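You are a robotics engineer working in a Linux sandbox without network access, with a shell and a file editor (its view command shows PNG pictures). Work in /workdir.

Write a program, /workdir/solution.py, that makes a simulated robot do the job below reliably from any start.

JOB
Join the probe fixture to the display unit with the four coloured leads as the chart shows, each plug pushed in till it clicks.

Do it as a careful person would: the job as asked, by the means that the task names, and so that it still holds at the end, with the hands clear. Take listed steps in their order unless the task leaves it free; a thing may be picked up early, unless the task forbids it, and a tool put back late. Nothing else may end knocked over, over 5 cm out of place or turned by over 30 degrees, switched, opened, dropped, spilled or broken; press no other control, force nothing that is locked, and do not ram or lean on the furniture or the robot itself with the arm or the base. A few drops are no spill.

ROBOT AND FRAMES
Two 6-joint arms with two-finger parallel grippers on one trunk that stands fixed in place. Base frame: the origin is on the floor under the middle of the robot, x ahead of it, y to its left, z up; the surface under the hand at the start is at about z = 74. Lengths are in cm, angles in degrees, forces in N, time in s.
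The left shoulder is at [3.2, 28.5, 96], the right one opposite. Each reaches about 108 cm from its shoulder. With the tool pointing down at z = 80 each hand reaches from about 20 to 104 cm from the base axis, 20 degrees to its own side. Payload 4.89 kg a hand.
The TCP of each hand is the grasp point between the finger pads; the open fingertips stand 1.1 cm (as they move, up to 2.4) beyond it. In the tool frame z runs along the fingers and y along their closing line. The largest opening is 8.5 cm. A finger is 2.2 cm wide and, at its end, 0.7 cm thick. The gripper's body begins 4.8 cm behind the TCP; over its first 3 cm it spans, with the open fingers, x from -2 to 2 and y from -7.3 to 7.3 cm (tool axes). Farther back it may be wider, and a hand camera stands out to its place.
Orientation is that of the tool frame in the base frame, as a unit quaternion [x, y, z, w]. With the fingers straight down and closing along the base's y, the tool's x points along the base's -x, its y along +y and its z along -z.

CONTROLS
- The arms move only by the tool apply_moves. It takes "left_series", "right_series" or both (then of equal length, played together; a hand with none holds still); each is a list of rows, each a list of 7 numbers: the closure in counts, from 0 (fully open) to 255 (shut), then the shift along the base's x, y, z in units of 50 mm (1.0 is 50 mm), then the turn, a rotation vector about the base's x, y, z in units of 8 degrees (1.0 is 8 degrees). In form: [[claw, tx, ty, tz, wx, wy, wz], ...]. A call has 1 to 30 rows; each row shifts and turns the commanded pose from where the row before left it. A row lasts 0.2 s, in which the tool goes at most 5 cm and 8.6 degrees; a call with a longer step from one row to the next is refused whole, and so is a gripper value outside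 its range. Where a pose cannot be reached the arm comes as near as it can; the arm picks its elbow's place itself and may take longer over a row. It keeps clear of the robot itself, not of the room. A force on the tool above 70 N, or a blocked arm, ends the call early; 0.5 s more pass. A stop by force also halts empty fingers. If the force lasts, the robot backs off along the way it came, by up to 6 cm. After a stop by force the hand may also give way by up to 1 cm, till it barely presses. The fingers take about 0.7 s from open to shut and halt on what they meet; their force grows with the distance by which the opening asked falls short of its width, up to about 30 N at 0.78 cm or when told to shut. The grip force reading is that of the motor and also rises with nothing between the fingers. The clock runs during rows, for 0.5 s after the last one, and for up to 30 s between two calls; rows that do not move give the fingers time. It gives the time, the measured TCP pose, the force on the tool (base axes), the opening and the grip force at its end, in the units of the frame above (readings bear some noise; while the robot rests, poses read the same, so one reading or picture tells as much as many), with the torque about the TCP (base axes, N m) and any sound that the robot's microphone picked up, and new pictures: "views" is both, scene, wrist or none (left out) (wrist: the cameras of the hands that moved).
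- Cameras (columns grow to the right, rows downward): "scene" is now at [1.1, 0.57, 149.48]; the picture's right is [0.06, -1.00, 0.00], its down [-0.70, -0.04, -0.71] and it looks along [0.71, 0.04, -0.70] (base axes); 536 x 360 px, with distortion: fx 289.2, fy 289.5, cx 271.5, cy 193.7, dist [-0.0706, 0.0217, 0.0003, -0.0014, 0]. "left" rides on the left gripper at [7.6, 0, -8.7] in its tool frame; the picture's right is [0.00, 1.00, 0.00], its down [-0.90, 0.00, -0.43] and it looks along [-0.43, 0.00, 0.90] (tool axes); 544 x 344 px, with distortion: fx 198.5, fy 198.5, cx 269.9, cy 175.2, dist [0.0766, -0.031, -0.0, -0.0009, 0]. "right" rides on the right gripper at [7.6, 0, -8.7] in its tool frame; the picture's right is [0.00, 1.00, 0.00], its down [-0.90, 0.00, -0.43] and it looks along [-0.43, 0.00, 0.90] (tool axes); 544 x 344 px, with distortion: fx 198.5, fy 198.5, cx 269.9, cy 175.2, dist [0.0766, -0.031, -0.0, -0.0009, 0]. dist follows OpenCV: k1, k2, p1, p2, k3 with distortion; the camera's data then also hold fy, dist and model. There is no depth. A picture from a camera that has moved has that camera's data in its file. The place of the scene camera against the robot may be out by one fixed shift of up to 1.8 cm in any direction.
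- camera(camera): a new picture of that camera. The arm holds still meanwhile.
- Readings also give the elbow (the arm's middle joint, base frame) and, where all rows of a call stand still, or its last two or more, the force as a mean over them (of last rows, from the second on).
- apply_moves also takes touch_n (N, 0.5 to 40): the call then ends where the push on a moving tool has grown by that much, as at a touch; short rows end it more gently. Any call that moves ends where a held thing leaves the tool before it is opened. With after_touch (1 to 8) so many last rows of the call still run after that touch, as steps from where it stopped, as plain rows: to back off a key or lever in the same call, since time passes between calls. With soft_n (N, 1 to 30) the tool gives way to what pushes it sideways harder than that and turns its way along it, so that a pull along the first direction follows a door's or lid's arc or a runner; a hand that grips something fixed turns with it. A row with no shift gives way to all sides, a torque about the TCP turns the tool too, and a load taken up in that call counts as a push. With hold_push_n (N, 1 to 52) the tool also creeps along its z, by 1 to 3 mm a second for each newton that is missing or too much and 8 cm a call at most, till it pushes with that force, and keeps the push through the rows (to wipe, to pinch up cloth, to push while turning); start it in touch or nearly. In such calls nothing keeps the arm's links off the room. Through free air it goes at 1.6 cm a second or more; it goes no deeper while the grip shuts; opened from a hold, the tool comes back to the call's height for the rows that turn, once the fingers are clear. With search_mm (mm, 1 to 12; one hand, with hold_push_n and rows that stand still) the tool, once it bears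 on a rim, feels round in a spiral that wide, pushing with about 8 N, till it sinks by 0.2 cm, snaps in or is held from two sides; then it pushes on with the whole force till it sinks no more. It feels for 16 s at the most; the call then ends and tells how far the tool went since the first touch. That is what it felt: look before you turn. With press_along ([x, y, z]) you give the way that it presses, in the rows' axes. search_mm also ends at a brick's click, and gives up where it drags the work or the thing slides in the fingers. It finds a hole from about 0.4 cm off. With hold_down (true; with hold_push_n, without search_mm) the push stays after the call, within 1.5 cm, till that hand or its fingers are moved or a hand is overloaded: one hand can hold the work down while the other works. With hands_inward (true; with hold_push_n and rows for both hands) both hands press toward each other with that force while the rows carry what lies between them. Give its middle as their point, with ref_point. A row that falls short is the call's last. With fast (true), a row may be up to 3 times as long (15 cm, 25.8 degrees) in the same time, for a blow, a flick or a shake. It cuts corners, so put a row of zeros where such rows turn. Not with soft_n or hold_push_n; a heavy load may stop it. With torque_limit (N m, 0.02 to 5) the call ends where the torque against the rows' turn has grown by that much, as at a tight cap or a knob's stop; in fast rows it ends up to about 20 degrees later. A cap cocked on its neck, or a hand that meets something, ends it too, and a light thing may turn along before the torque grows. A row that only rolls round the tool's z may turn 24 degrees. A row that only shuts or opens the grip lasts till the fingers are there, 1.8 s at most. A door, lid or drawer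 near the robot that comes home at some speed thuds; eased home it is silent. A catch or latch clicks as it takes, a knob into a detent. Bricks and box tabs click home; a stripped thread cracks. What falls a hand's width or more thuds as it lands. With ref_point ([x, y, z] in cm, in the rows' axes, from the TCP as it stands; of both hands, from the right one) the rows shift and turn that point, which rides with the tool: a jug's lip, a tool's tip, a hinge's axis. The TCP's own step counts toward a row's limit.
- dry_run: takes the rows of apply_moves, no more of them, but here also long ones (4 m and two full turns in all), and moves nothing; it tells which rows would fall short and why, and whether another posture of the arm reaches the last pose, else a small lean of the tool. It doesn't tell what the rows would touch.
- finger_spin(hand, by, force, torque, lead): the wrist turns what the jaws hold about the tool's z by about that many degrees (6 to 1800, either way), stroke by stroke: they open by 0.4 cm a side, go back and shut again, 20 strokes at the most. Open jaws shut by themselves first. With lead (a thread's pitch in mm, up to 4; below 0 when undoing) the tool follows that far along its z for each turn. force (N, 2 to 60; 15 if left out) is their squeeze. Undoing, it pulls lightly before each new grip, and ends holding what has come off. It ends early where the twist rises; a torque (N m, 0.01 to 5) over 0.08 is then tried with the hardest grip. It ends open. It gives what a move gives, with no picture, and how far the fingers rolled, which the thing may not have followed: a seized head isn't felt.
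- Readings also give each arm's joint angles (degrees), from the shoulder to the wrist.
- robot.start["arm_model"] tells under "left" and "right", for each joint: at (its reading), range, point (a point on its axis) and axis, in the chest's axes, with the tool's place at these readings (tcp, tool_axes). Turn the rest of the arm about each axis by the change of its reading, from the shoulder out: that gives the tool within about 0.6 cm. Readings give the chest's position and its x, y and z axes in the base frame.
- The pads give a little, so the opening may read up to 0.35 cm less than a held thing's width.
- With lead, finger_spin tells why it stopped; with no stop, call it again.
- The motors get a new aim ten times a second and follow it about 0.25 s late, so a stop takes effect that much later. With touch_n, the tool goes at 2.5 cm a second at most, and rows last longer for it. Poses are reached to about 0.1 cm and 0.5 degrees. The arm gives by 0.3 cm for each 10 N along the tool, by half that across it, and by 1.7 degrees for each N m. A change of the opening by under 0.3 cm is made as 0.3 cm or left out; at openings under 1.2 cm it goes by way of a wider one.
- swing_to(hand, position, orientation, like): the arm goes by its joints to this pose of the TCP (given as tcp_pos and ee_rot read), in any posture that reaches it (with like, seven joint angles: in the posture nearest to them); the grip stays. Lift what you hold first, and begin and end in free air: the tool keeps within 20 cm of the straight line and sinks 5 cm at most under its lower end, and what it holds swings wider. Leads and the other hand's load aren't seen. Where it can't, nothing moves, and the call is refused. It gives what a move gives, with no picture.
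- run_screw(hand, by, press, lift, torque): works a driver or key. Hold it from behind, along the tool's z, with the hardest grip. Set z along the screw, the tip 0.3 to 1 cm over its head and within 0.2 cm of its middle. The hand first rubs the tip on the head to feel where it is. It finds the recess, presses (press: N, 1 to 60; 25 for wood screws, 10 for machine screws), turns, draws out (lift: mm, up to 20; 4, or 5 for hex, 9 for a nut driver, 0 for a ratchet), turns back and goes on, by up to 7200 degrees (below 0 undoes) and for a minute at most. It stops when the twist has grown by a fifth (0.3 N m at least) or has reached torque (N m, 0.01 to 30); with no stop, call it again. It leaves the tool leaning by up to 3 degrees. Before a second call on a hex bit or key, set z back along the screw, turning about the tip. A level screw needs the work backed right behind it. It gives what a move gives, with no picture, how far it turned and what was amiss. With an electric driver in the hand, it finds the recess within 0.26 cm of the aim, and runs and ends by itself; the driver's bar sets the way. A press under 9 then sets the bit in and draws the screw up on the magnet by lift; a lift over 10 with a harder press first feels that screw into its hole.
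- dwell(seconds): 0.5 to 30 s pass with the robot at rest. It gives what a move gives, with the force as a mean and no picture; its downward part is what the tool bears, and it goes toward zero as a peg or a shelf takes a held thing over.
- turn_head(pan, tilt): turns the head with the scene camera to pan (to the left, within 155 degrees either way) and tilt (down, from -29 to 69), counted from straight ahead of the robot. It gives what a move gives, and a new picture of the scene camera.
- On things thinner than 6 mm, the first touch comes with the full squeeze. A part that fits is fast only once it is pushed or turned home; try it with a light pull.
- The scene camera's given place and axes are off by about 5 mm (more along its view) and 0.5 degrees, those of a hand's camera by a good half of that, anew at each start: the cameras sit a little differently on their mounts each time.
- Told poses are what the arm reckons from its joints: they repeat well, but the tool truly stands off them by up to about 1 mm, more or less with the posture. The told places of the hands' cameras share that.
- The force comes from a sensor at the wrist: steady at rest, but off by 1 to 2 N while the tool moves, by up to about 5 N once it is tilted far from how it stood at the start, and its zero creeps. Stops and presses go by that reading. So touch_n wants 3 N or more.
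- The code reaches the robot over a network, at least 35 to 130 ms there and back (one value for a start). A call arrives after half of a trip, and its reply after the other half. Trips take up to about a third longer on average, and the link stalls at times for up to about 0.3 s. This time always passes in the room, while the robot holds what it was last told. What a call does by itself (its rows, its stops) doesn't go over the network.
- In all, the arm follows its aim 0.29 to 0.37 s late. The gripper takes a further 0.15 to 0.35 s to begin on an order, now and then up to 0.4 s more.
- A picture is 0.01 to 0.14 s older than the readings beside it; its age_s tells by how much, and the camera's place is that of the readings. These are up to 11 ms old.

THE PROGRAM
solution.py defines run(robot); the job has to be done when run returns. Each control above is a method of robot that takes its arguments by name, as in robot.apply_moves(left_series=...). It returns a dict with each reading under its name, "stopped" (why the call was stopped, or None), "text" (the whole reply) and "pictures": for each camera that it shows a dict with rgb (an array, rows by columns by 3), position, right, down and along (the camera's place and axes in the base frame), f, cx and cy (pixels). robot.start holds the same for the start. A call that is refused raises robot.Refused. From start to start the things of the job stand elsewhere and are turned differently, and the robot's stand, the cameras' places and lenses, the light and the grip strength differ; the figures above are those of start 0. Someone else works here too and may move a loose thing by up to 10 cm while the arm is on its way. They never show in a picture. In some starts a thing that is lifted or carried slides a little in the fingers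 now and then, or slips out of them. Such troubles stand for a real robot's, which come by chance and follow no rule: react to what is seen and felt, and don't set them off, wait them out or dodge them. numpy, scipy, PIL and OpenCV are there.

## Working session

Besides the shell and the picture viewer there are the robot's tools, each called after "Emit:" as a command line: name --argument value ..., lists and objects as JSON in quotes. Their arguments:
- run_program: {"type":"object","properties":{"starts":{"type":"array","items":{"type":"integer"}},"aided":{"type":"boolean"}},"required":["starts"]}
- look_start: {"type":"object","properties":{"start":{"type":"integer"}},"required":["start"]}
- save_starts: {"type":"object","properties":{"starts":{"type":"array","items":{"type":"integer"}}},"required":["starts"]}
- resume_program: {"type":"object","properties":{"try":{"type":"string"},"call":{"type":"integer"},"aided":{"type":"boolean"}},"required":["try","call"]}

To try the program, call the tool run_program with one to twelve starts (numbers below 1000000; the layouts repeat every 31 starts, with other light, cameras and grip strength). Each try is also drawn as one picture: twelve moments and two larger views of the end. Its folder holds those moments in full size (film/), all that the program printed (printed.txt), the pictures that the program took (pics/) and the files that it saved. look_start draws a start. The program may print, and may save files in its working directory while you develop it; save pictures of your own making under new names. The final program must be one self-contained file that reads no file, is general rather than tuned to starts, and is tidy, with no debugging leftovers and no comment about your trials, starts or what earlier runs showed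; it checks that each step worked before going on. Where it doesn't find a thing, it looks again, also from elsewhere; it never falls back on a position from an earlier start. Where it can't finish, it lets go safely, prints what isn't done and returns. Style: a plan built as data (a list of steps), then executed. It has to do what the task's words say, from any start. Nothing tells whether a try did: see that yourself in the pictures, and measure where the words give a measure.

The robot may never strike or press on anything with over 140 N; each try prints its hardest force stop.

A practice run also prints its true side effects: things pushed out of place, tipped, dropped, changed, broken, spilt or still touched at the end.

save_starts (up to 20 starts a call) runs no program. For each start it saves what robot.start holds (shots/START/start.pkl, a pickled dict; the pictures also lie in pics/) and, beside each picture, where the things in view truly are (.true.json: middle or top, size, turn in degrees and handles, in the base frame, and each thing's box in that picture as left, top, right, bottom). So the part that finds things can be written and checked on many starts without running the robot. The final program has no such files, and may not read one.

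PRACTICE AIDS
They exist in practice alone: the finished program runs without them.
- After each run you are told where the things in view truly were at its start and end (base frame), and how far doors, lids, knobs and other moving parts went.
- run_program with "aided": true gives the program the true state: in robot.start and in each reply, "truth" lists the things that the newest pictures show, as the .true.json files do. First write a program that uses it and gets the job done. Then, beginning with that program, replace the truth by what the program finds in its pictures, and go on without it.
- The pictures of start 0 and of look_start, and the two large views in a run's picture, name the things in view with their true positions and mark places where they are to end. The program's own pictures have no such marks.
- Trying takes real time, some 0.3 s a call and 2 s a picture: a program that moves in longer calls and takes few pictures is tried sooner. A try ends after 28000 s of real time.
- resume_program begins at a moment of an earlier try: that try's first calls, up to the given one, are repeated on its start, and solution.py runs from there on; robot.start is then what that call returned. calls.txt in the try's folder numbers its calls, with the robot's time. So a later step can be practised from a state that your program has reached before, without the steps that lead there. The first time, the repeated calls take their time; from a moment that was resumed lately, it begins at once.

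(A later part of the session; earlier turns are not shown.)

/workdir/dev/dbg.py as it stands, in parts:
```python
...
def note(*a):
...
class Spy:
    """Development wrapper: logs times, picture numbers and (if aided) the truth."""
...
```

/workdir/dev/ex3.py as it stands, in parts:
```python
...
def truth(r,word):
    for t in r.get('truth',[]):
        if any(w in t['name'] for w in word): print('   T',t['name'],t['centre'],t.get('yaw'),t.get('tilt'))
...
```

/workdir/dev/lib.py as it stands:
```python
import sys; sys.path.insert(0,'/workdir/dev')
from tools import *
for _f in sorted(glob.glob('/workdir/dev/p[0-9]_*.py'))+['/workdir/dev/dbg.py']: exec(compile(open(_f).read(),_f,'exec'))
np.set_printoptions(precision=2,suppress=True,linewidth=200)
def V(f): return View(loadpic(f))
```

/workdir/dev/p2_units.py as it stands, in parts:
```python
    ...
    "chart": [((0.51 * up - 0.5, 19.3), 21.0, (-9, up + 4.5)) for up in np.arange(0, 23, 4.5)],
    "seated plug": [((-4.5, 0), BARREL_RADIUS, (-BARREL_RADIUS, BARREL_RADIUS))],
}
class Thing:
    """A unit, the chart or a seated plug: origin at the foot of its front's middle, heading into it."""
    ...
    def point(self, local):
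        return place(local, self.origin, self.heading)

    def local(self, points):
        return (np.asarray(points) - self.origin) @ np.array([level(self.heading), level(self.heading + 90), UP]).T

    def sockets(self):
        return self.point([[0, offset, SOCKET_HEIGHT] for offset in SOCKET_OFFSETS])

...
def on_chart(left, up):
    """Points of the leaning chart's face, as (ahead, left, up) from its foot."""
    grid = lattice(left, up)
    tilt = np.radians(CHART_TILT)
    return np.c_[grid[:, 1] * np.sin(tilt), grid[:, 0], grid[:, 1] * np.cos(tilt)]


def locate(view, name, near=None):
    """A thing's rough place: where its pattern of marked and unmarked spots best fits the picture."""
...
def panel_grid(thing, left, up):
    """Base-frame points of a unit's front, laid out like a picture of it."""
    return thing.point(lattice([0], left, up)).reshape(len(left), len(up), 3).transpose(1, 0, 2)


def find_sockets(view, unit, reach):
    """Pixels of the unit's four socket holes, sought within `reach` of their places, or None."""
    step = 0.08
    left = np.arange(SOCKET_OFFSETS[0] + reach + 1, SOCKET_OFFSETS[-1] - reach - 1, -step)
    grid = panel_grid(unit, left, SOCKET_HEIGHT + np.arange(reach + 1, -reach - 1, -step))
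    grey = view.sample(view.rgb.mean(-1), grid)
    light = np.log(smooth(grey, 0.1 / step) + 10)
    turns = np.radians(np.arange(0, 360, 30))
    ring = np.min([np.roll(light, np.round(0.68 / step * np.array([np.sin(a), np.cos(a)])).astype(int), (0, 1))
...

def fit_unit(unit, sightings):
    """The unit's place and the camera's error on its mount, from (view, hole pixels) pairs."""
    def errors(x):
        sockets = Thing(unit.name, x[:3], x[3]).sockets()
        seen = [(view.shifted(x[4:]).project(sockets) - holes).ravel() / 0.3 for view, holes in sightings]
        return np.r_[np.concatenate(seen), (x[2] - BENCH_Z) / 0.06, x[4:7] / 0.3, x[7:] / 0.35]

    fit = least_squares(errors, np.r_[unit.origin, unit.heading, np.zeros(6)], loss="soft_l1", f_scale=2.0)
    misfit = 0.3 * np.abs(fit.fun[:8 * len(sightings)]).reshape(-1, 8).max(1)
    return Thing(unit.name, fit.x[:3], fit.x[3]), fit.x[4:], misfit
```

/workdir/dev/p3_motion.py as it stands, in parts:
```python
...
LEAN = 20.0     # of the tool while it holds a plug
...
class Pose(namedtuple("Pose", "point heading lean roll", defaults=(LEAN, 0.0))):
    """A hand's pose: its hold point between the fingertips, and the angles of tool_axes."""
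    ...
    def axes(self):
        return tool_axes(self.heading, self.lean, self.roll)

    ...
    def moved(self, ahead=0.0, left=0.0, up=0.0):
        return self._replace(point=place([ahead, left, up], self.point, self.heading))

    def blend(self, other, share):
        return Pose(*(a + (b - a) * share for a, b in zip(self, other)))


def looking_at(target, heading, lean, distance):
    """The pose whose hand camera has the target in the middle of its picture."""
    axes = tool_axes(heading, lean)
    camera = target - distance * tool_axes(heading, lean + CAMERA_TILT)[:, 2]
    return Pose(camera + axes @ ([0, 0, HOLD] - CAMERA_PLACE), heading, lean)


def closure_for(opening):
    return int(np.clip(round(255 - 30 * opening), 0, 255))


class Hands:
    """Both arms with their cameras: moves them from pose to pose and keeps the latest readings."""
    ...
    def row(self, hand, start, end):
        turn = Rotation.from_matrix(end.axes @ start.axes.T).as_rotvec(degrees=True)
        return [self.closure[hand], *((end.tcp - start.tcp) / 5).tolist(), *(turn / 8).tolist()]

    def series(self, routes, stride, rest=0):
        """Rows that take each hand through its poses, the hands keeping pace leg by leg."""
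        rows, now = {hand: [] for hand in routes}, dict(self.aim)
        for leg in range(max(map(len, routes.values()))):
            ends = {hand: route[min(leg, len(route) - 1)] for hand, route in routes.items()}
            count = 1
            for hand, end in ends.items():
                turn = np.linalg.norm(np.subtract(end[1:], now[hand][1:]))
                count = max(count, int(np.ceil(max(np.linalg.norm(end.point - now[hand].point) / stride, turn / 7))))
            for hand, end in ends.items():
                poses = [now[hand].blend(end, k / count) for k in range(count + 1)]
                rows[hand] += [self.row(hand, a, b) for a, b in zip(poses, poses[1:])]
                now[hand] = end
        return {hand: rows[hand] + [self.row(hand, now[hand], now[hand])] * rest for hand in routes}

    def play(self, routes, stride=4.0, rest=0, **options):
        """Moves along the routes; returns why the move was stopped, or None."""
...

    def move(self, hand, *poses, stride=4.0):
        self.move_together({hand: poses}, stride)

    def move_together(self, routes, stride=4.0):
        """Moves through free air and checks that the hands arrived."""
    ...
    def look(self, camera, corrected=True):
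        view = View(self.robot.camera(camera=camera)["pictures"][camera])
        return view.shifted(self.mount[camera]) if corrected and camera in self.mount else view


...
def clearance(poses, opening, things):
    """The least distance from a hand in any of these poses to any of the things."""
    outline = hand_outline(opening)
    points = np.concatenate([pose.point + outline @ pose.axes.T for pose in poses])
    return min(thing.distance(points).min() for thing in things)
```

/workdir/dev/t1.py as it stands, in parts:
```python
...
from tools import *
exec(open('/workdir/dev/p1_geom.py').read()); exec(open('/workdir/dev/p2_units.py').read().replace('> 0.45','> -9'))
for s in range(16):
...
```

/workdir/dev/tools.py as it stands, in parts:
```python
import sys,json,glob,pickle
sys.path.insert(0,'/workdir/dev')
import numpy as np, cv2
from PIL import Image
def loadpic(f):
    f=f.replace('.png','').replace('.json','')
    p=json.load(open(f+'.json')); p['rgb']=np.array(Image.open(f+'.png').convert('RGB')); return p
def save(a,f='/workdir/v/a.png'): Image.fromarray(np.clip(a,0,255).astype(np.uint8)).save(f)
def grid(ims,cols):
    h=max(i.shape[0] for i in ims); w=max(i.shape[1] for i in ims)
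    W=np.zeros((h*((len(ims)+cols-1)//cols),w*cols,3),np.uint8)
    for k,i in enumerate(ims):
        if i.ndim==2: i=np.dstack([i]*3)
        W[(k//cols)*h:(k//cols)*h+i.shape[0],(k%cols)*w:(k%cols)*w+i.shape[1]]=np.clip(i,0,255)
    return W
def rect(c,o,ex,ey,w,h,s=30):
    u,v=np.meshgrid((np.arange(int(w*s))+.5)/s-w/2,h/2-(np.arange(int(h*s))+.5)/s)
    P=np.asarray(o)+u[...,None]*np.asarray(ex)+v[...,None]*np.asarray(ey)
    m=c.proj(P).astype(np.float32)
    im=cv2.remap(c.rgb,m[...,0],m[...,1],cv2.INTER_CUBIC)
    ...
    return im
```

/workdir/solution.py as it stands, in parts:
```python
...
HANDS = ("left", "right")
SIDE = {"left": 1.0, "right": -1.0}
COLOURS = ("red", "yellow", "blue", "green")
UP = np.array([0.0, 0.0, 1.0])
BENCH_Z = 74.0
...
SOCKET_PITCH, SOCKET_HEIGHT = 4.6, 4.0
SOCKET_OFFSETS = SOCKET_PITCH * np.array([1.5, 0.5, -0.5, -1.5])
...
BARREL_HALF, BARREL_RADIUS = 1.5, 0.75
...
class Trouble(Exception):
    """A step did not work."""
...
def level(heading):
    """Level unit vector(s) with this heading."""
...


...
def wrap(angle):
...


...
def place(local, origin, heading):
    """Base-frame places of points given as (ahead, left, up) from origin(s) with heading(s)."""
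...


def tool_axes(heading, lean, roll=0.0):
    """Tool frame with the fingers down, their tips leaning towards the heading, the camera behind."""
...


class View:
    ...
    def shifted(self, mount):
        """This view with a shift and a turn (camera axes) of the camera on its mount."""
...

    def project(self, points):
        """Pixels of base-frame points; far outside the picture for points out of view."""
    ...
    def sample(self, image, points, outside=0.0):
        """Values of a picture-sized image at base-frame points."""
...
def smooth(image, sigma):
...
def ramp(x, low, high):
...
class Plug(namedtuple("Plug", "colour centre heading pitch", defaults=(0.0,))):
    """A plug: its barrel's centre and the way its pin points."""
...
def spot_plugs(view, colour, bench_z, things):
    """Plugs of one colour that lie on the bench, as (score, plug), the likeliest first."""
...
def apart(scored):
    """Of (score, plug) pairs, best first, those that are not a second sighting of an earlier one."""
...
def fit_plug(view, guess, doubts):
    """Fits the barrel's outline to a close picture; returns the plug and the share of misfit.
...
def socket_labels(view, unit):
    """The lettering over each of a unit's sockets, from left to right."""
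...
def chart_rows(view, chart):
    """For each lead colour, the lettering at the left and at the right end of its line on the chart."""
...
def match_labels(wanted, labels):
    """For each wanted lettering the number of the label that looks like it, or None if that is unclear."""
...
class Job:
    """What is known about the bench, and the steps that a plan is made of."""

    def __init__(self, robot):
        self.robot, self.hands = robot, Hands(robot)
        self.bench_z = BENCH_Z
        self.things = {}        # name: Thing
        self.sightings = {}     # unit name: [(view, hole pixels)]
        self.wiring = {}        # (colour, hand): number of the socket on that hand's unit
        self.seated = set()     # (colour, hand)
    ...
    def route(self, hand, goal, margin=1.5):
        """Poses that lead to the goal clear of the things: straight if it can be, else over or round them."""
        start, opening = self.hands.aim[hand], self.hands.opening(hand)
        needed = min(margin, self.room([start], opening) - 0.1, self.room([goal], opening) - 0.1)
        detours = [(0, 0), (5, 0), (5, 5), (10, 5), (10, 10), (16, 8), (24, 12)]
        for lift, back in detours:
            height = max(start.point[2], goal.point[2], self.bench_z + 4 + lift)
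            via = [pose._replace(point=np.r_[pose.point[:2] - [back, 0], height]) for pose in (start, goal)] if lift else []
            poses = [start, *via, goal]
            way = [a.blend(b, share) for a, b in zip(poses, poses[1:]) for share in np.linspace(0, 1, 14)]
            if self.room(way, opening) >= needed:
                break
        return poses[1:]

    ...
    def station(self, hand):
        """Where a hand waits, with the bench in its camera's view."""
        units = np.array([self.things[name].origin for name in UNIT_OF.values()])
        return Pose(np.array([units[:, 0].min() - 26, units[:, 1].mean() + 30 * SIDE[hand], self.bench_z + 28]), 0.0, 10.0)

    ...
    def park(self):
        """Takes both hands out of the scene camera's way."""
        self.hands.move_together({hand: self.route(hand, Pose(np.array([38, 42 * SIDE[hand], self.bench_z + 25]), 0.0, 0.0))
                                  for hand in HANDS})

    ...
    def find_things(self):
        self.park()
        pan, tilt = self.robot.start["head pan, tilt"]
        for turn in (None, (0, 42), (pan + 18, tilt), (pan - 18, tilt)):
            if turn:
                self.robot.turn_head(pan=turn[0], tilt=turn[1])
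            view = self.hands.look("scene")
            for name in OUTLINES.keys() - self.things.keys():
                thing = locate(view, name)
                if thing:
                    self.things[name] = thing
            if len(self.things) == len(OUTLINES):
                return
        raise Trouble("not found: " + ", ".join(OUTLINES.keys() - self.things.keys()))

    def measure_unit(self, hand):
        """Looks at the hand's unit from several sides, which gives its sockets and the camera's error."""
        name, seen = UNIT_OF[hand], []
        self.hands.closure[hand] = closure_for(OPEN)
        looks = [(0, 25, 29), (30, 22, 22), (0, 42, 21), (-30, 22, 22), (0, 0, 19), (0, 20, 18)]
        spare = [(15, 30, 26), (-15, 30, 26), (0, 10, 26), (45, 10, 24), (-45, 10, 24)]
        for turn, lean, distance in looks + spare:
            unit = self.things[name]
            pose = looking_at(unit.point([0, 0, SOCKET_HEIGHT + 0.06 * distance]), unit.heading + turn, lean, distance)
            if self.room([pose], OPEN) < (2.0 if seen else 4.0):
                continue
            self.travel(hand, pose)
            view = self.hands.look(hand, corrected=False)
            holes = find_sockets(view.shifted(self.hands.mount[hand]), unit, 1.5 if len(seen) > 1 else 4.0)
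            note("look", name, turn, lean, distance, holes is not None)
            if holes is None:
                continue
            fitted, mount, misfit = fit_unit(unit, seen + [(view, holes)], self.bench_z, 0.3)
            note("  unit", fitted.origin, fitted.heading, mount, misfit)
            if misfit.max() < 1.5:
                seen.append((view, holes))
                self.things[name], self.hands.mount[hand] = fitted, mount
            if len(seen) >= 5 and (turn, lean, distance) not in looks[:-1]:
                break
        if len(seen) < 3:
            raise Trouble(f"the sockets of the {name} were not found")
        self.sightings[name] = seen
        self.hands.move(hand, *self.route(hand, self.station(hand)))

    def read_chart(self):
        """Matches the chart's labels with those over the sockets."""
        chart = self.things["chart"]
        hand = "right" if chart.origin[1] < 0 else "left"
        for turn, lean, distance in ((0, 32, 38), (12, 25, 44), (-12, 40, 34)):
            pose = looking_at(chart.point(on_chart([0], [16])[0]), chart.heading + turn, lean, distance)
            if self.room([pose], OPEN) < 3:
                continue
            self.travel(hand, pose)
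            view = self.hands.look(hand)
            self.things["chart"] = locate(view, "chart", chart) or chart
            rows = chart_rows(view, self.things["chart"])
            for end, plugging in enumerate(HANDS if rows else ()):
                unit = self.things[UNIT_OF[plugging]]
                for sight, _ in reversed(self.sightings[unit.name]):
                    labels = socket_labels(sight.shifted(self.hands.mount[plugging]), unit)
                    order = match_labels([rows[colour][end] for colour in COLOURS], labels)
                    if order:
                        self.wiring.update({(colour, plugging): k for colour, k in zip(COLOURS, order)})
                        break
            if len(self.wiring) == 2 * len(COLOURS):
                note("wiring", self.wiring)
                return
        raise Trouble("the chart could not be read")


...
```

```bash
cd /workdir; python - <<'E'
def sub(f,a,b,n=1):
    s=open(f).read(); assert a in s,(f,a); open(f,'w').write(s.replace(a,b,n))
s=open('dev/p2_units.py').read()
a=s.index('def find_sockets'); b=s.index('def fit_unit')
s=s[:a]+'''def holes_in(view, unit, left, right, reach):
    """Round dark spots on the row of sockets between two offsets, as (contrast, place on the unit's front)."""
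    step = 0.08
    grid = panel_grid(unit, np.arange(left + reach + 1, right - reach - 1, -step),
                      SOCKET_HEIGHT + np.arange(reach + 1, -reach - 1, -step))
    grey = view.sample(view.rgb.mean(-1), grid)
    light = np.log(smooth(grey, 0.1 / step) + 10)
    turns = np.radians(np.arange(0, 360, 30))
    ring = np.min([np.roll(light, np.round(0.68 / step * np.array([np.sin(a), np.cos(a)])).astype(int), (0, 1))
                   for a in turns], 0)
    depth = smooth(ring - light, 0.08 / step)
    peaks = np.argwhere((depth == cv2.dilate(depth, np.ones((11, 11)))) & (depth > 0.08))
    cells = np.indices(grey.shape).transpose(1, 2, 0)
    holes = []
    for peak in peaks[np.argsort(-depth[tuple(peaks.T)])[:14]]:
        centre = peak
        for _ in range(4):
            radius = np.linalg.norm(cells - centre, axis=-1) * step
            rim = np.median(grey[(radius > 0.6) & (radius < 0.72)])
            core = np.median(grey[radius < 0.25])
            weight = (ramp((rim - grey) / max(rim - core, 1.0), 0.3, 0.7) + 1e-9) * (radius < 0.65)
            centre = np.tensordot(weight, cells, 2) / weight.sum()
        holes.append((depth[tuple(peak)], np.tensordot(weight, grid, 2) / weight.sum()))
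    return holes


def find_sockets(view, unit, reach):
    """Pixels of the unit's four socket holes, sought within `reach` of their places, or None."""
    holes = sorted(holes_in(view, unit, SOCKET_OFFSETS[0], SOCKET_OFFSETS[-1], reach), key=lambda hole: -unit.local(hole[1])[1])
    rows = []
    for four in itertools.combinations(holes, 4):
        contrasts, places = zip(*four)
        gaps = np.diff(unit.local(places)[:, 1:], axis=0)
        uneven = np.abs(gaps[0] - 2 * gaps[1] + gaps[2]).max()
        if uneven < 0.4 and np.abs(gaps + [SOCKET_PITCH, 0]).max() < 1.1 and np.ptp(gaps, axis=0).max() < 0.9:
            rows.append((min(contrasts), places))
    return view.project(max(rows, key=lambda row: row[0])[1]) if rows else None


'''+s[b:]
open('dev/p2_units.py','w').write(s)

sub('dev/p3_motion.py','''    def series(self, routes, stride, rest=0):''','''    def series(self, routes, stride, rest=0, swing=7.0):''')
sub('dev/p3_motion.py','turn / 7','turn / swing')
sub('dev/p3_motion.py','''    def move(self, hand, *poses, stride=4.0):''','''    def reaches(self, hand, *poses):
        """Whether the arm can follow this route from where it is."""
        reply = self.robot.dry_run(**{hand + "_series": self.series({hand: poses}, 30.0, swing=45.0)[hand]})
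        note("   dry", {k: v for k, v in reply.items() if k not in ("pictures", "truth", "text")}, reply["text"][:300])
        return "short by" not in reply["text"]

    def heard(self, sound):
        return any(line.startswith("heard") and sound in line for line in self.reading["text"].splitlines())

    def move(self, hand, *poses, stride=4.0):''')
E
cat > dev/p6_job.py <<'E'


# ---------------------------------------------------------------- the job

UNIT_OF = {"left": "fixture", "right": "display"}
OPEN, STRADDLE = 8.5, 2.8       # openings: for looking, and for taking or leaving a plug
GRIP_BACK = 0.4                 # the pads sit this far behind the barrel's centre
HOVER = 7.0
HANDS_APART = 31.0
# Where a pin is tried when it meets the panel, as (left, up) from the hole as seen.
PROBES = [(0, 0), (0, -0.3), (0, 0.3), (0.27, 0.15), (-0.27, 0.15), (0.27, -0.15), (-0.27, -0.15),
          (0, -0.6), (0, 0.6), (0.27, -0.45), (-0.27, -0.45), (0.27, 0.45), (-0.27, 0.45)]


def other(hand):
    return HANDS[1 - HANDS.index(hand)]


class Grip(namedtuple("Grip", "colour offset lean")):
    """How a plug sits in a hand: its centre from the hold point (tool axes) and the lean that levels it."""

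    @staticmethod
    def of(plug, pose):
        return Grip(plug.colour, (plug.centre - pose.point) @ pose.axes, pose.lean - plug.pitch)

    def plug(self, pose):
        return Plug(self.colour, pose.point + pose.axes @ self.offset, pose.heading, pose.lean - self.lean)

    def pose(self, centre, heading, roll=0.0):
        return Pose(centre - tool_axes(heading, self.lean, roll) @ self.offset, heading, self.lean, roll)


def proper_grasp(plug):
    """The grasp from which a plug can be pushed in."""
    return Pose(np.r_[plug.point(-GRIP_BACK)[:2], BENCH_Z + BARREL_RADIUS], plug.heading)


class Job:
    """What is known about the bench, and the steps that a plan is made of."""

    def __init__(self, robot):
        self.robot, self.hands = robot, Hands(robot)
        self.things = {}        # name: Thing
        self.sightings = {}     # unit name: [(view, hole pixels)]
        self.wiring = {}        # (colour, hand): number of the socket on that hand's unit
        self.seated = set()     # (colour, hand)
        self.held = {}          # hand: Grip

    def unit(self, hand):
        return self.things[UNIT_OF[hand]]

    def socket(self, colour, hand):
        return self.unit(hand).sockets()[self.wiring[colour, hand]]

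    def obstacles(self):
        return [*self.things.values(),
                *(Thing("seated plug", self.socket(colour, hand), self.unit(hand).heading) for colour, hand in self.seated)]

    # -- getting about

    def room(self, poses, opening):
        return clearance(poses, opening, self.obstacles()) if self.things else np.inf

    def route(self, hand, goal, start=None):
        """Poses that lead to the goal clear of the things: straight if it can be, else over or round them."""
        start = start or self.hands.aim[hand]
        opening = max(self.hands.opening(hand), (255 - self.hands.closure[hand]) / 30)
        needed = min(2.5, self.room([start], opening) - 0.1, self.room([goal], opening) - 0.1)
        ways = []
        for lift, back in [(0, 0), (5, 0), (5, 5), (10, 5), (10, 10), (16, 8), (24, 12)]:
            height = max(start.point[2], goal.point[2], BENCH_Z + 4 + lift)
            via = [pose._replace(point=np.r_[pose.point[:2] - [back, 0], height]) for pose in (start, goal)] if lift else []
            poses = [start, *via, goal]
            room = self.room([a.blend(b, share) for a, b in zip(poses, poses[1:]) for share in np.linspace(0, 1, 14)], opening)
            if room >= needed:
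                return poses[1:]
            ways.append((room, poses[1:]))
        return max(ways, key=lambda way: way[0])[1]

    def travel(self, hand, goal):
        self.make_way(hand, goal)
        self.hands.move(hand, *self.route(hand, goal))

    def make_way(self, hand, goal):
        """Sends the other hand aside if it is empty and too near this hand's goal."""
        idle = other(hand)
        if idle not in self.held and (goal.point - self.hands.aim[idle].point)[1] * SIDE[hand] < HANDS_APART - 4:
            aside = self.station(idle)
            aside.point[1] = SIDE[idle] * max(aside.point[1] * SIDE[idle], goal.point[1] * SIDE[idle] + HANDS_APART + 4)
            self.hands.move(idle, *self.route(idle, aside))

    def station(self, hand):
        """Where a hand waits, with the bench in its camera's view."""
        units = np.array([self.unit(each).origin for each in HANDS])
        return Pose(np.array([units[:, 0].min() - 26, units[:, 1].mean() + 27 * SIDE[hand], BENCH_Z + 28]), 0.0, 10.0)

    def go_to_stations(self, hands=HANDS):
        self.hands.move_together({hand: self.route(hand, self.station(hand)) for hand in hands})

    def park(self):
        """Takes both hands out of the scene camera's way."""
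        self.hands.move_together({hand: self.route(hand, Pose(np.array([38, 42 * SIDE[hand], BENCH_Z + 25]), 0.0, 0.0))
                                  for hand in HANDS})

    def try_look(self, hand, pose, margin=2.0):
        """The hand camera's uncorrected view from a pose, or None if the hand cannot get there."""
        if self.room([pose], OPEN) < margin or not self.hands.reaches(hand, *self.route(hand, pose)):
            return None
        self.hands.closure[hand] = closure_for(OPEN)
        self.travel(hand, pose)
        return self.hands.look(hand, corrected=False)

    # -- finding out how things stand

    def find_things(self):
        self.park()
        pan, tilt = self.robot.start["head pan, tilt"]
        for turn in (None, (0, 42), (pan + 18, tilt), (pan - 18, tilt)):
            if turn:
                self.robot.turn_head(pan=turn[0], tilt=turn[1])
            view = self.hands.look("scene")
            missing = [name for name in ("fixture", "display", "chart") if name not in self.things]
            found = {name: locate(view, name) for name in missing}
            self.things.update({name: thing for name, thing in found.items() if thing})
            if all(found.values()):
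                return
        raise Trouble("not found: " + ", ".join(name for name, thing in found.items() if not thing))

    def measure_unit(self, hand):
        """Looks at the hand's unit from several sides, which gives its sockets and the camera's error."""
        name, seen = UNIT_OF[hand], []
        looks = [(0, 25, 29), (30, 22, 22), (0, 42, 21), (-30, 22, 22), (0, 0, 19), (0, 20, 18),
                 (15, 30, 26), (-15, 30, 26), (0, 10, 26), (45, 10, 24), (-45, 10, 24)]
        for turn, lean, distance in looks:
            unit = self.things[name]
            pose = looking_at(unit.point([0, 0, SOCKET_HEIGHT + 0.06 * distance]), unit.heading + turn, lean, distance)
            view = self.try_look(hand, pose, 2.0 if seen else 4.0)
            holes = view and find_sockets(view.shifted(self.hands.mount[hand]), unit, 1.5 if len(seen) > 1 else 4.0)
            note("look", name, turn, lean, distance, holes is not None)
            if holes is None:
                continue
            fitted, mount, misfit = fit_unit(unit, seen + [(view, holes)])
            note("  unit", fitted.origin, fitted.heading, mount, misfit)
            if misfit.max() < 1.5:
                seen.append((view, holes))
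                self.things[name], self.hands.mount[hand] = fitted, mount
            if len(seen) == 6:
                break
        if len(seen) < 3:
            raise Trouble(f"the sockets of the {name} were not found")
        self.sightings[name] = seen
        self.go_to_stations([hand])

    def read_chart(self):
        """Matches the chart's labels with those over the sockets."""
        chart = self.things["chart"]
        reader = "right" if chart.origin[1] < 0 else "left"
        for turn, lean, distance in ((0, 35, 36), (12, 28, 42), (-12, 42, 32), (0, 50, 40)):
            view = self.try_look(reader, looking_at(chart.point(on_chart([0], [22])[0]), chart.heading + turn, lean, distance), 3.0)
            if view is None:
                continue
            view = view.shifted(self.hands.mount[reader])
            rows = chart_rows(view, locate(view, "chart", chart) or chart)
            for end, hand in enumerate(HANDS if rows else ()):
                for sight, _ in reversed(self.sightings[UNIT_OF[hand]]):
                    labels = socket_labels(sight.shifted(self.hands.mount[hand]), self.unit(hand))
                    order = match_labels([rows[colour][end] for colour in COLOURS], labels)
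                    if order:
                        self.wiring.update({(colour, hand): k for colour, k in zip(COLOURS, order)})
                        break
            if len(self.wiring) == 2 * len(COLOURS):
                note("wiring", self.wiring)
                return
        raise Trouble("the chart could not be read")

    def survey(self):
        """Views of the bench from both stations."""
        self.hands.closure = {hand: closure_for(OPEN) for hand in HANDS}
        self.go_to_stations()
        return [self.hands.look(hand) for hand in HANDS]

    def open_ends(self, colour):
        return [hand for hand in HANDS if (colour, hand) not in self.seated]

    def loose_plugs(self, colour, views):
        """The lead's plugs that lie on the bench, by the hand that is to take them; None if one is missing."""
        ends = self.open_ends(colour)
        found = apart(sorted((item for view in views for item in spot_plugs(view, colour, self.obstacles())), key=lambda item: -item[0]))
        note("plugs", colour, *[x for score, plug in found[:4] for x in (score, plug.centre[:2], plug.heading)])
        plugs = [plug for score, plug in found[:len(ends)] if score > 0.85]
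        return dict(zip(ends, sorted(plugs, key=lambda plug: -plug.centre[1]))) if len(plugs) == len(ends) else None

    def seek(self, colour):
        """Finds the lead's loose plugs, looking from more places as long as one is missing."""
        views = self.survey()
        further = [(hand, across, ahead, heading) for across, ahead, heading in ((-17, 4, 0), (8, 16, 0), (4, 12, -50)) for hand in HANDS]
        while not (plugs := self.loose_plugs(colour, views)):
            if not further:
                raise Trouble(f"a {colour} plug was not found")
            hand, across, ahead, heading = further.pop(0)
            view = self.try_look(hand, self.station(hand).moved(ahead, across * SIDE[hand], -4)._replace(heading=heading * SIDE[hand], lean=0.0))
            views += [view.shifted(self.hands.mount[hand])] if view else []
        return plugs

    # -- taking plugs

    def can_grasp(self, hand, grasp, opening=STRADDLE):
        hover = grasp.moved(up=HOVER)
        return (abs(grasp.heading) < 140 and self.room([grasp.blend(hover, share) for share in (0, 0.3, 0.6, 1)], opening) > 0.5
                and self.hands.reaches(hand, hover, grasp))

    def hover_over(self, hand, plug):
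        """Brings the hand over the plug for its grasp; returns the plug as seen from there."""
        self.hands.closure[hand] = closure_for(STRADDLE)
        for _ in range(4):
            grasp = proper_grasp(plug)
            if not self.can_grasp(hand, grasp):
                raise Trouble(f"no room to take the {plug.colour} plug")
            self.travel(hand, grasp.moved(up=HOVER))
            seen = self.look_at_plug(hand, plug)
            settled = np.linalg.norm(seen.centre - plug.centre) < 1.5 and abs(wrap(seen.heading - plug.heading)) < 15
            plug = seen
            if settled:
                return plug
        raise Trouble(f"the {plug.colour} plug does not stay in place")

    def look_at_plug(self, hand, plug):
        view = self.hands.look(hand)
        found = [(score - 0.03 * np.linalg.norm(seen.centre - plug.centre), seen) for score, seen in spot_plugs(view, plug.colour, self.obstacles())]
        score, seen = max(found, key=lambda item: item[0], default=(0, None))
        if score < 0.7:
            raise Trouble(f"the {plug.colour} plug is not where it was seen")
        fitted, misfit = fit_plug(view, seen, (0.5, 0.5, 0.03, 8, 1))
        note("hover", hand, score, seen.centre, seen.heading, "fit", fitted.centre, fitted.heading, misfit, "true", TRUE(self.robot, fitted))
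        return fitted if misfit < 0.3 else seen

    def take(self, hand, plug):
        """Lowers the fingers astride the plug and shuts them."""
        grasp = proper_grasp(plug)
        self.hands.move(hand, grasp.moved(up=HOVER), grasp.moved(up=2.5), stride=2.5)
        stopped = self.hands.play({hand: [grasp]}, stride=0.3, touch_n=4.5)
        self.hands.grip(hand, 0)
        self.held[hand] = Grip.of(plug._replace(pitch=0.0), self.hands.pose(hand)._replace(heading=plug.heading))
        note("take", hand, bool(stopped), self.hands.pose(hand), self.hands.opening(hand), self.hands.force(hand))
        if not self.holds_plug(hand):
            raise Trouble(f"the {plug.colour} plug was not caught")

    def holds_plug(self, hand):
        return abs(self.hands.opening(hand) - 2 * BARREL_RADIUS + 0.1) < 0.2

    def release(self, hand):
        """Opens the fingers a little and draws them up."""
        self.hands.aim[hand] = self.hands.pose(hand)
        self.hands.grip(hand, STRADDLE)
        self.held.pop(hand, None)
        pose = self.hands.aim[hand]
        self.hands.move(hand, pose._replace(point=pose.point - 3 * pose.axes[:, 2]), pose.moved(-2.5, 0, HOVER), stride=2.0)

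    def lay_down(self, hand):
        """Sets what the hand holds down on the bench, clear of the units, and lets go."""
        pose = self.hands.aim[hand] = self.hands.pose(hand)
        if self.hands.opening(hand) > 0.3 and pose.point[2] > BENCH_Z + 2:
            spots = [pose._replace(point=np.r_[pose.point[:2] - [back, 0], BENCH_Z + 1.0], lean=LEAN, roll=0.0) for back in range(0, 16, 2)]
            spot = max(spots, key=lambda spot: min(self.room([spot], STRADDLE), 5.0))
            self.hands.play({hand: [spot._replace(point=np.r_[spot.point[:2], pose.point[2]])]}, stride=2.0, touch_n=10)
            self.hands.play({hand: [self.hands.aim[hand]._replace(point=np.r_[self.hands.aim[hand].point[:2], spot.point[2]])]}, stride=0.4, touch_n=4.5)
        self.release(hand)

    def let_go(self):
        for hand in list(self.held):
            self.lay_down(hand)

    # -- plugging in

    def home(self, hand, hole=None):
        """The hand's pose with its plug right in, rolled about the plug where a neighbour is in the way."""
        grip, unit = self.held[hand], self.unit(hand)
        centre = (self.socket(grip.colour, hand) if hole is None else hole) - BARREL_HALF * level(unit.heading)
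        others = [thing for thing in self.obstacles() if thing is not unit]
        poses = [grip.pose(centre, unit.heading, roll) for roll in (0, 8, -8, 16, -16, 24, -24, 32, -32)]
        return max(poses, key=lambda pose: min(0.8, clearance([pose.moved(-back) for back in (0, 2, 4)], STRADDLE, others)))

    def carry(self, routes, stride=2.0):
        """Moves held plugs, stopping if a cord snags; a hand that loses its plug drops out."""
        if self.hands.play(routes, stride, touch_n=10) is None:
            return True
        lost = [hand for hand in self.held if self.hands.opening(hand) < 0.8]
        if not lost:
            raise Trouble("a cord snagged")
        for hand in lost:
            note("LOST", hand)
            self.release(hand)
        self.go_to_stations(lost)
        return False

    def bring_over(self):
        """Lifts the held plugs and brings them before their units, the right hand waiting aside."""
        while self.held:
            goals = {hand: self.home(hand).moved(-7, 0, 4.5)._replace(roll=0.0) for hand in self.held}
            if len(goals) == 2:
                goals["right"].point[1] = min(goals["right"].point[1], goals["left"].point[1] - HANDS_APART)
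                while self.room([goals["right"]], STRADDLE) < 5:
                    goals["right"].point[0] -= 1
            routes = {}
            for hand, goal in goals.items():
                self.make_way(hand, goal)
                pose = self.hands.aim[hand]
                lifted = pose.moved(-2, 0, BENCH_Z + 7 - pose.point[2]) if pose.point[2] < BENCH_Z + 6 else pose
                routes[hand] = [lifted, *self.route(hand, goal, lifted)]
            if self.carry(routes):
                return

    def check_grip(self, hand):
        """Sees how the plug sits in the fingers now; returns the view."""
        view, pose = self.hands.look(hand), self.hands.pose(hand)
        plug, misfit = fit_plug(view, self.held[hand].plug(pose), (0.3, 0.1, 0.15, 1.5, 5))
        old = self.held[hand]
        self.held[hand] = Grip.of(plug, pose)
        true = TRUE(self.robot, plug, pose)
        note("grip", hand, place([0, 0, 0], [0, 0, 0], 0) + tool_axes(0, LEAN) @ self.held[hand].offset, plug.pitch, misfit, "true", true)
        if misfit > 0.3 or abs(self.held[hand].lean - LEAN) > 20:
            raise Trouble(f"the {plug.colour} plug has slid in the fingers")
        return view

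    def insert(self, hand):
        """Lines the pin up with the hole as the hand's camera sees both, feels it in and pushes till it clicks."""
        colour, unit = self.held[hand].colour, self.unit(hand)
        before = self.home(hand).moved(-3.7)
        if not self.carry({hand: [*self.route(hand, before.moved(-2, 0, 4)), before]}):
            return
        view = self.check_grip(hand)
        offset = SOCKET_OFFSETS[self.wiring[colour, hand]]
        holes = [hole for _, hole in holes_in(view, unit, offset, offset, 0.5) if np.linalg.norm(hole - self.socket(colour, hand)) < 0.6]
        note("hole", [unit.local(hole) - [0, offset, SOCKET_HEIGHT] for hole in holes])
        home = self.home(hand, holes[0] if holes else None)
        for left, up in PROBES:
            aim = home.moved(0, left, up)
            self.hands.move(hand, aim.moved(-1.9), stride=1.0)
            for depth, force in ((-0.5, 9), (1.3, 26)):
                self.hands.play({hand: [aim.moved(depth)]}, stride=0.15, touch_n=force)
                reached = (self.hands.pose(hand).point - home.point) @ level(unit.heading)
                note("push", hand, colour, (left, up), force, reached, self.hands.force(hand), self.hands.opening(hand))
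                if self.hands.heard("snap"):
                    self.seated.add((colour, hand))
                    self.release(hand)
                    self.go_to_stations([hand])
                    return
                if reached < -1.0 or not self.holds_plug(hand):
                    break
            if not self.holds_plug(hand):
                break
            self.hands.aim[hand] = self.hands.pose(hand)
            self.hands.move(hand, aim.moved(-1.9), stride=0.5)
        raise Trouble(f"the {colour} plug did not go into its socket")

    def join(self, colour):
        """Plugs in whatever ends of this lead are loose."""
        for _ in range(4):
            if not self.open_ends(colour):
                return
            try:
                for hand, plug in self.seek(colour).items():
                    self.take(hand, self.hover_over(hand, plug))
                self.bring_over()
                for hand in list(self.held):
                    self.insert(hand)
            except Trouble as trouble:
                note("TROUBLE", trouble)
                self.let_go()
E
cat >> dev/dbg.py <<'E'


def TRUE(robot, plug, pose=None):
    ts = [t for t in getattr(robot, 'last_truth', []) if t['name'] == plug.colour + ' plug']
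    if not ts: return None
    t = min(ts, key=lambda t: np.linalg.norm(np.array(t['centre']) - plug.centre))
    if pose is None: return (t['centre'], round(wrap(2 * (t['yaw'] + 90)) / 2), t.get('tilt'))
    return (np.round(np.array([level(pose.heading), level(pose.heading + 90), UP]) @ (np.array(t['centre']) - pose.point), 2).tolist(), t.get('tilt'))
E
cat > dev/ex7.py <<'E'

def run(robot):
    robot=Spy(robot); job=Job(robot)
    try:
        job.find_things(); job.measure_unit('left'); job.measure_unit('right'); job.read_chart()
        for n,key,d in (('fixture','probe fixture',10),('display','display unit',6.5),('chart','wiring chart',9.65)):
            t=robot.truth.get(key); u=job.things[n]
            if t:
                hd=wrap(2*(t['yaw']+90))/2; o=np.array([*t['centre'][:2],74])-d*level(hd)
                note('TRUE',n,o,hd,'err',Thing(n,o,hd).local(u.origin),u.heading-hd)
        pickle.dump(dict(things={n:(u.origin,u.heading) for n,u in job.things.items()},mount=job.hands.mount,truth=robot.truth),open('state.pkl','wb'))
        for c in COLOURS: job.join(c)
        job.survey()
    except Trouble as e: print('TROUBLE',e)
    print(len(job.seated),'seated')
E
cat > dev/build.sh <<'E'
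cd /workdir; cat dev/p[0-9]_*.py dev/dbg.py dev/${1:-ex7}.py > solution.py; python -m py_compile solution.py && python -m pyflakes solution.py 2>/dev/null; wc -l solution.py
E
sh dev/build.sh; python --version; cd dev; python - <<'E'
from lib import *
st=pickle.load(open('/workdir/runs/009_start3/state.pkl','rb'))
for f,n,h in (('004_left','fixture','left'),('009_left','fixture','left'),('020_right','display','right')):
    v=V('/workdir/runs/009_start3/pics/'+f).shifted(st['mount'][h]); u=Thing(n,*st['things'][n])
    print(find_sockets(v,u,4.0)-v.project(u.sockets()))
E
```

```text
1076 solution.py
Python 3.13.15
[[ 0.02  0.01]
 [ 0.03 -0.06]
 [ 0.01 -0.  ]
 [ 0.   -0.07]]
[[-0.11  0.11]
 [-0.06  0.  ]
 [ 0.05 -0.01]
 [-0.03 -0.03]]
[[-0.06 -0.17]
 [-0.04 -0.19]
 [-0.06 -0.16]
 [ 0.01 -0.1 ]]
```

Emit:
run_program --starts '[3,12,14]' --aided true

```text
start 3: the program ran to its end; ended at 843 s after 525 calls; force stops 0; side effects: none; picture: runs/010_start3/film.png
truly, at the start (base frame, cm): red lead middle [77.1, 18.3, 74.3]; red plug middle [77.2, 47.8, 74.7], turned 0.0 degrees; red plug middle [77.0, -11.3, 74.7], turned 0.0 degrees; yellow lead middle [63.8, 23.8, 74.3]; yellow plug middle [64.2, 53.2, 74.7], turned 0.0 degrees; yellow plug middle [66.0, -4.7, 74.8], turned -149.0 degrees; blue lead middle [74.8, 4.9, 74.3]; blue plug middle [73.8, 34.4, 74.7], turned -177.0 degrees; blue plug middle [76.5, -24.6, 74.7], turned 3.0 degrees; green lead middle [62.8, 1.8, 74.4]; green plug middle [61.8, 30.5, 74.7], turned -18.0 degrees; green plug middle [66.4, -27.4, 74.7], turned -174.0 degrees
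truly, at the end (base frame, cm): red lead middle [77.0, 18.3, 74.4]; red plug middle [76.8, 47.8, 74.7], turned 1.0 degrees; red plug middle [76.6, -11.3, 74.7], turned 179.0 degrees; yellow lead middle [65.8, 9.9, 75.7]; yellow plug middle [80.3, 20.1, 78.0], turned -61.0 degrees; yellow plug middle [80.9, 4.6, 78.0], turned -93.0 degrees; blue lead middle [60.5, 1.3, 74.4]; blue plug middle [71.1, 18.0, 74.7], turned -93.0 degrees; blue plug middle [74.2, -18.8, 74.7], turned -105.0 degrees; green lead middle [60.0, -8.2, 74.4]; green plug middle [72.5, 12.1, 74.7], turned -65.0 degrees; green plug middle [73.6, -22.3, 74.7], turned -88.0 degrees; display unit middle [88.7, -2.4, 83.2], turned -91.0 degrees
2 seated

start 12: the program ran to its end; ended at 995 s after 612 calls; force stops 0; side effects: none; picture: runs/010_start12/film.png
truly, at the start (base frame, cm): red lead middle [78.2, 21.2, 74.3]; red plug middle [73.5, 50.3, 74.7], turned 9.0 degrees; red plug middle [82.8, -8.0, 74.7], turned -173.0 degrees; yellow lead middle [60.5, 6.7, 74.3]; yellow plug middle [62.1, 36.2, 74.7], turned -2.0 degrees; yellow plug middle [59.2, -22.8, 74.7], turned -3.0 degrees; blue lead middle [76.1, 1.0, 74.4]; blue plug middle [78.9, 30.3, 74.7], turned 178.0 degrees; blue plug middle [74.2, -28.5, 74.7], turned -4.0 degrees; green lead middle [68.5, 9.7, 74.3]; green plug middle [69.2, 39.2, 74.7], turned 178.0 degrees; green plug middle [67.8, -19.8, 74.7], turned -1.0 degrees
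truly, at the end (base frame, cm): red lead middle [78.4, 21.2, 74.3]; red plug middle [73.8, 50.4, 74.7], turned -171.0 degrees; red plug middle [83.8, -7.8, 74.7], turned 7.0 degrees; yellow lead middle [75.0, 13.1, 75.6]; yellow plug middle [92.2, 22.2, 78.0], turned -83.0 degrees; yellow plug middle [87.5, 4.4, 78.0], turned 102.0 degrees; blue lead middle [66.9, 2.1, 74.4]; blue plug middle [82.7, 17.3, 74.7], turned 99.0 degrees; blue plug middle [79.1, -14.4, 74.7], turned 81.0 degrees; green lead middle [72.0, 5.4, 75.1]; green plug middle [92.8, 13.0, 78.0], turned -85.0 degrees; green plug middle [80.3, -5.2, 74.7], turned -88.0 degrees
3 seated

start 14: the program ran to its end; ended at 1703 s after 916 calls; force stops 0; side effects: none; picture: runs/010_start14/film.png
truly, at the start (base frame, cm): red lead middle [73.6, 15.9, 74.3]; red plug middle [78.7, 44.8, 74.7], turned -16.0 degrees; red plug middle [71.5, -13.6, 74.7], turned 177.0 degrees; yellow lead middle [65.0, 6.6, 74.3]; yellow plug middle [62.7, 36.1, 74.7], turned 5.0 degrees; yellow plug middle [67.6, -22.8, 74.7], turned 5.0 degrees; blue lead middle [81.7, 15.7, 74.3]; blue plug middle [81.8, 45.2, 74.7], turned -180.0 degrees; blue plug middle [82.3, -13.9, 74.7], turned 0.0 degrees; green lead middle [71.5, 25.7, 74.3]; green plug middle [76.0, 54.9, 74.7], turned 171.0 degrees; green plug middle [67.2, -3.6, 74.7], turned -6.0 degrees
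truly, at the end (base frame, cm): red lead middle [73.5, 12.5, 75.4]; red plug middle [84.3, 31.9, 78.0], turned -67.0 degrees; red plug middle [87.3, 5.7, 78.0], turned -96.0 degrees; yellow lead middle [69.9, 9.8, 75.1]; yellow plug middle [85.9, 27.5, 78.0], turned 11.0 degrees; yellow plug middle [78.0, 4.2, 74.7], turned 132.0 degrees; blue lead middle [77.7, 3.5, 74.9]; blue plug middle [81.2, 21.3, 75.1], turned 157.0 degrees; blue plug middle [81.3, -23.6, 74.7], turned -158.0 degrees; green lead middle [69.0, 11.8, 75.3]; green plug middle [89.2, 19.0, 78.0], turned -69.0 degrees; green plug middle [77.1, -0.1, 74.8], turned 73.0 degrees; display unit middle [95.0, 2.9, 83.2], turned -94.0 degrees
4 seated
```

```bash
cd /workdir; grep -v "dry\|  unit\|look \|   fit" runs/010_start3/log.txt | cut -c1-200 | head -75; grep "dry" runs/010_start*/log.txt | cut -d' ' -f4- | cut -c1-330 | sed 's/.*dry//' | sort | uniq -c | sort -rn | head -5
```

```text
   2.5 c1 p2 locate fixture [79.43 19.1  23.4 ] 0.70
   2.5 c1 p2 locate display [78.13 -1.77 -5.4 ] 1.00
   2.5 c1 p2 locate chart [ 89.2  -32.97 -22.6 ] 0.72
  37.9 c16 p43 locate chart [ 94.   -35.35 -23.4 ] 0.81
  37.9 c16 p43 labels (0, 1, 2, 3) [0.65 0.89 0.67 0.73] 1.11
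  37.9 c16 p43 labels (1, 0, 3, 2) [0.94 0.96 0.98 0.98] 0.63
  37.9 c16 p43 wiring {('red', 'left'): 0, ('yellow', 'left'): 1, ('blue', 'left'): 2, ('green', 'left'): 3, ('red', 'right'): 1, ('yellow', 'right'): 0, ('blue', 'right'): 3, ('green', 'right'): 2}
  37.9 c16 p43 TRUE fixture [81.79 18.89 74.  ] 23.00 err [-0.09 -0.09  0.01] 0.20
  37.9 c16 p43 TRUE display [82.  -2.5 74. ] 0.00 err [ 0.04 -0.13  0.09] 0.05
  37.9 c16 p43 TRUE chart [ 93.15 -34.89  74.  ] -22.00 err [-4.38  0.29  0.  ] -0.60
  40.3 c17 p46 plugs red 1.45 [ 77.   -11.28] -93.00 1.37 [77.28 47.88] 87.00
  44.2 c18 p49 hover left 1.49 [77.03 47.75 74.75] 90.00 fit [77.19 47.73 74.74] 90.18 0.00 true ([77.2, 47.8, 74.7], -90, 90)
  49.7 c21 p52 take left False Pose([77.13 47.38 74.69] h90.2 l20.0 r-0.1) 1.48 [0.1 0.3 0. ]
  49.7 c21 p52 TROUBLE no room to take the red plug
  56.1 c24 p57 plugs red 1.46 [ 77.08 -11.37] -90.00 1.36 [77.   47.88] 90.00
  60.3 c25 p60 hover left 1.49 [76.95 47.72 74.75] 90.00 fit [77.11 47.73 74.75] 90.17 0.01 true ([77.1, 47.8, 74.7], -90, 90)
  66.1 c28 p63 take left False Pose([77.12 47.33 74.71] h89.9 l20.2 r0.0) 1.48 [ 0.6  0.2 -0.8]
  66.1 c28 p63 TROUBLE no room to take the red plug
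  72.5 c31 p68 plugs red 1.46 [ 77.   -11.28] -93.00 1.39 [77.17 47.8 ] 87.00
  76.4 c32 p71 hover left 1.49 [76.92 47.75 74.75] 90.00 fit [77.1  47.72 74.74] 90.75 0.00 true ([77.1, 47.8, 74.7], -89, 90)
  82.1 c35 p74 take left False Pose([77.17 47.29 74.69] h90.8 l20.0 r0.1) 1.48 [ 0.2  0.1 -0.2]
  82.1 c35 p74 TROUBLE no room to take the red plug
  88.6 c38 p79 plugs red 1.45 [ 77.08 -11.28] -90.00 1.39 [77.03 47.88] 87.00
  92.6 c39 p82 hover left 1.50 [76.95 47.83 74.75] 90.00 fit [77.11 47.74 74.75] 90.91 0.00 true ([77.1, 47.8, 74.7], -89, 90)
  98.3 c42 p85 take left False Pose([77.09 47.4  74.84] h90.7 l19.9 r0.0) 1.48 [ 0.6  0.1 -0.1]
  98.3 c42 p85 TROUBLE no room to take the red plug
 104.8 c45 p90 plugs yellow 1.46 [66.08 -4.77] -67.00 1.41 [64.2  53.28] 87.00 0.68 [63.57  0.58] 97.00
 108.7 c46 p93 hover left 1.49 [64.12 53.12 74.75] 90.00 fit [64.19 53.09 74.74] 90.77 0.00 true ([64.2, 53.2, 74.7], -90, 90)
 114.4 c49 p96 take left False Pose([64.16 52.69 74.76] h91.0 l20.1 r-0.1) 1.48 [0.7 0.6 0. ]
 117.2 c50 p99 hover right 1.49 [66.03 -5.   74.75] -70.00 fit [66.06 -4.77 74.74] -65.52 0.01 true ([66.0, -4.7, 74.8], -60, 89)
 121.6 c52 p101    | stopped in row 9 (right hand): the force on the tool changed by as much as was asked; the commanded pose now lies on the row's line, as far along as t
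 123.1 c53 p102 take right True Pose([65.87 -4.43 75.12] h-65.7 l20.4 r0.1) 1.48 [-2.5 -1.8  2.4]
 143.1 c55 p105 grip left [ 0.75  0.01 -0.08] 5.24 0.10 true ([0.59, 0.05, 0.03], 90)
 143.1 c55 p105 hole [array([ 3.68989799e-07, -2.60469978e-03,  3.67322837e-02])]
 147.3 c57 p107 push left yellow (0, 0) 9 -0.61 [-2.4  0.1  1.6] 1.48
 150.4 c58 p108    | heard: snap
 150.4 c58 p108 push left yellow (0, 0) 26 0.42 [-20.2  -7.8   1.8] 1.45
 166.7 c63 p114 grip right [ 0.69 -0.09 -0.52] 4.30 0.08 true ([0.27, -0.06, -0.4], 90)
 166.7 c63 p114 hole [array([1.59003666e-06, 1.91759418e-02, 2.28119073e-02])]
 170.8 c65 p116 push right yellow (0, 0) 9 -0.62 [-3.4  0.6 -1.2] 1.45
 174.0 c66 p117    | heard: snap
 174.0 c66 p117 push right yellow (0, 0) 26 0.78 [-14.    2.5  -0.9] 1.40
 182.9 c71 p124 plugs blue 1.44 [73.88 34.68] 93.00 1.42 [ 76.68 -24.77] -86.00
 187.0 c72 p127 hover left 1.49 [73.63 34.57 74.75] 96.00 fit [73.75 34.27 74.74] 93.11 0.00 true ([73.8, 34.4, 74.7], -87, 90)
 192.7 c75 p130 take left False Pose([73.78 33.86 74.76] h92.9 l20.2 r0.3) 1.35 [-0.3  0.4 -0.3]
 196.2 c76 p133 hover right 1.49 [ 76.52 -25.05  74.75] -90.00 fit [ 76.56 -24.72  74.74] -87.51 0.00 true ([76.5, -24.6, 74.7], -87, 90)
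 201.8 c79 p136 take right False Pose([ 76.57 -24.38  74.83] h-87.9 l20.0 r-0.1) 1.40 [-1.8 -0.2 -0.1]
 215.6 c81 p139 grip left [-0.43  0.    0.68] 4.12 0.23 true ([0.56, 0.06, -0.08], 90)
 215.6 c81 p139 hole [array([1.91698417e-06, 1.07346018e-02, 3.25410821e-02])]
 219.1 c83 p141    | stopped in row 4 (left hand): the force on the tool changed by as much as was asked; the commanded pose now lies on the row's line, as far along as th
 219.1 c83 p141 push left blue (0, 0) 9 -2.02 [-0.7 -0.4 -1.1] 1.40
 223.1 c87 p145    | stopped in row 4 (left hand): the force on the tool changed by as much as was asked; the commanded pose now lies on the row's line, as far along as th
 223.1 c87 p145 push left blue (0, -0.3) 9 -2.03 [-0.7 -0.9  1.7] 1.40
 227.3 c91 p149    | stopped in row 5 (left hand): the force on the tool changed by as much as was asked; the commanded pose now lies on the row's line, as far along as th
 227.3 c91 p149 push left blue (0, 0.3) 9 -2.05 [ 0.4  0.3 -0.4] 1.40
 231.5 c95 p153    | stopped in row 4 (left hand): the force on the tool changed by as much as was asked; the commanded pose now lies on the row's line, as far along as th
 231.5 c95 p153 push left blue (0.27, 0.15) 9 -2.03 [-1.1 -1.7  0.2] 1.40
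 235.6 c99 p157    | stopped in row 4 (left hand): the force on the tool changed by as much as was asked; the commanded pose now lies on the row's line, as far along as th
 235.6 c99 p157 push left blue (-0.27, 0.15) 9 -2.03 [-2.8  0.2 -0.4] 1.40
 239.8 c103 p161    | stopped in row 4 (left hand): the force on the tool changed by as much as was asked; the commanded pose now lies on the row's line, as far along as th
 239.8 c103 p161 push left blue (0.27, -0.15) 9 -2.04 [-0.8 -1.1 -0.3] 1.35
 244.0 c107 p165    | stopped in row 4 (left hand): the force on the tool changed by as much as was asked; the commanded pose now lies on the row's line, as far along as th
 244.0 c107 p165 push left blue (-0.27, -0.15) 9 -2.00 [-4.7  1.3 -0.2] 1.40
 248.1 c111 p169    | stopped in row 4 (left hand): the force on the tool changed by as much as was asked; the commanded pose now lies on the row's line, as far along as th
 248.1 c111 p169 push left blue (0, -0.6) 9 -2.03 [-0.4 -1.2 -0.1] 1.35
 251.6 c114 p172    | stopped in row 4 (left hand): the force on the tool changed by as much as was asked; the commanded pose now lies on the row's line, as far along as th
 251.6 c114 p172 push left blue (0, 0.6) 9 -2.03 [-1.  -0.7  0.5] 1.35
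 256.0 c118 p176    | stopped in row 4 (left hand): the force on the tool changed by as much as was asked; the commanded pose now lies on the row's line, as far along as th
 256.0 c118 p176 push left blue (0.27, -0.45) 9 -2.00 [-1.  -0.1 -0.7] 1.35
 259.3 c121 p179    | stopped in row 4 (left hand): the force on the tool changed by as much as was asked; the commanded pose now lies on the row's line, as far along as th
 259.3 c121 p179 push left blue (-0.27, -0.45) 9 -2.00 [-1.5 -1.1 -0.6] 1.35
 262.8 c124 p182    | stopped in row 4 (left hand): the force on the tool changed by as much as was asked; the commanded pose now lies on the row's line, as far along as th
 262.8 c124 p182 push left blue (0.27, 0.45) 9 -2.03 [-0.6 -0.9 -0.8] 1.35
 266.0 c127 p185    | stopped in row 4 (left hand): the force on the tool changed by as much as was asked; the commanded pose now lies on the row's line, as far along as th
 266.0 c127 p185 push left blue (-0.27, 0.45) 9 -2.01 [-0.2  0.  -0.3] 1.35
    101  {'stopped': None, 'every row is in reach': ''} every row is in reach
      1  {'stopped': None, 'right hand would fall short': 'row 1 (row 1: joint 3 at its end (1 is at the shoulder); short by 0.3 cm and 2.0 degrees; no clear posture reaches the last pose from here; it does with the tool turned by [21.0, -21.0, 0.0] degrees about the base axes)'} right hand would fall short: row 1 (row 1: 
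```

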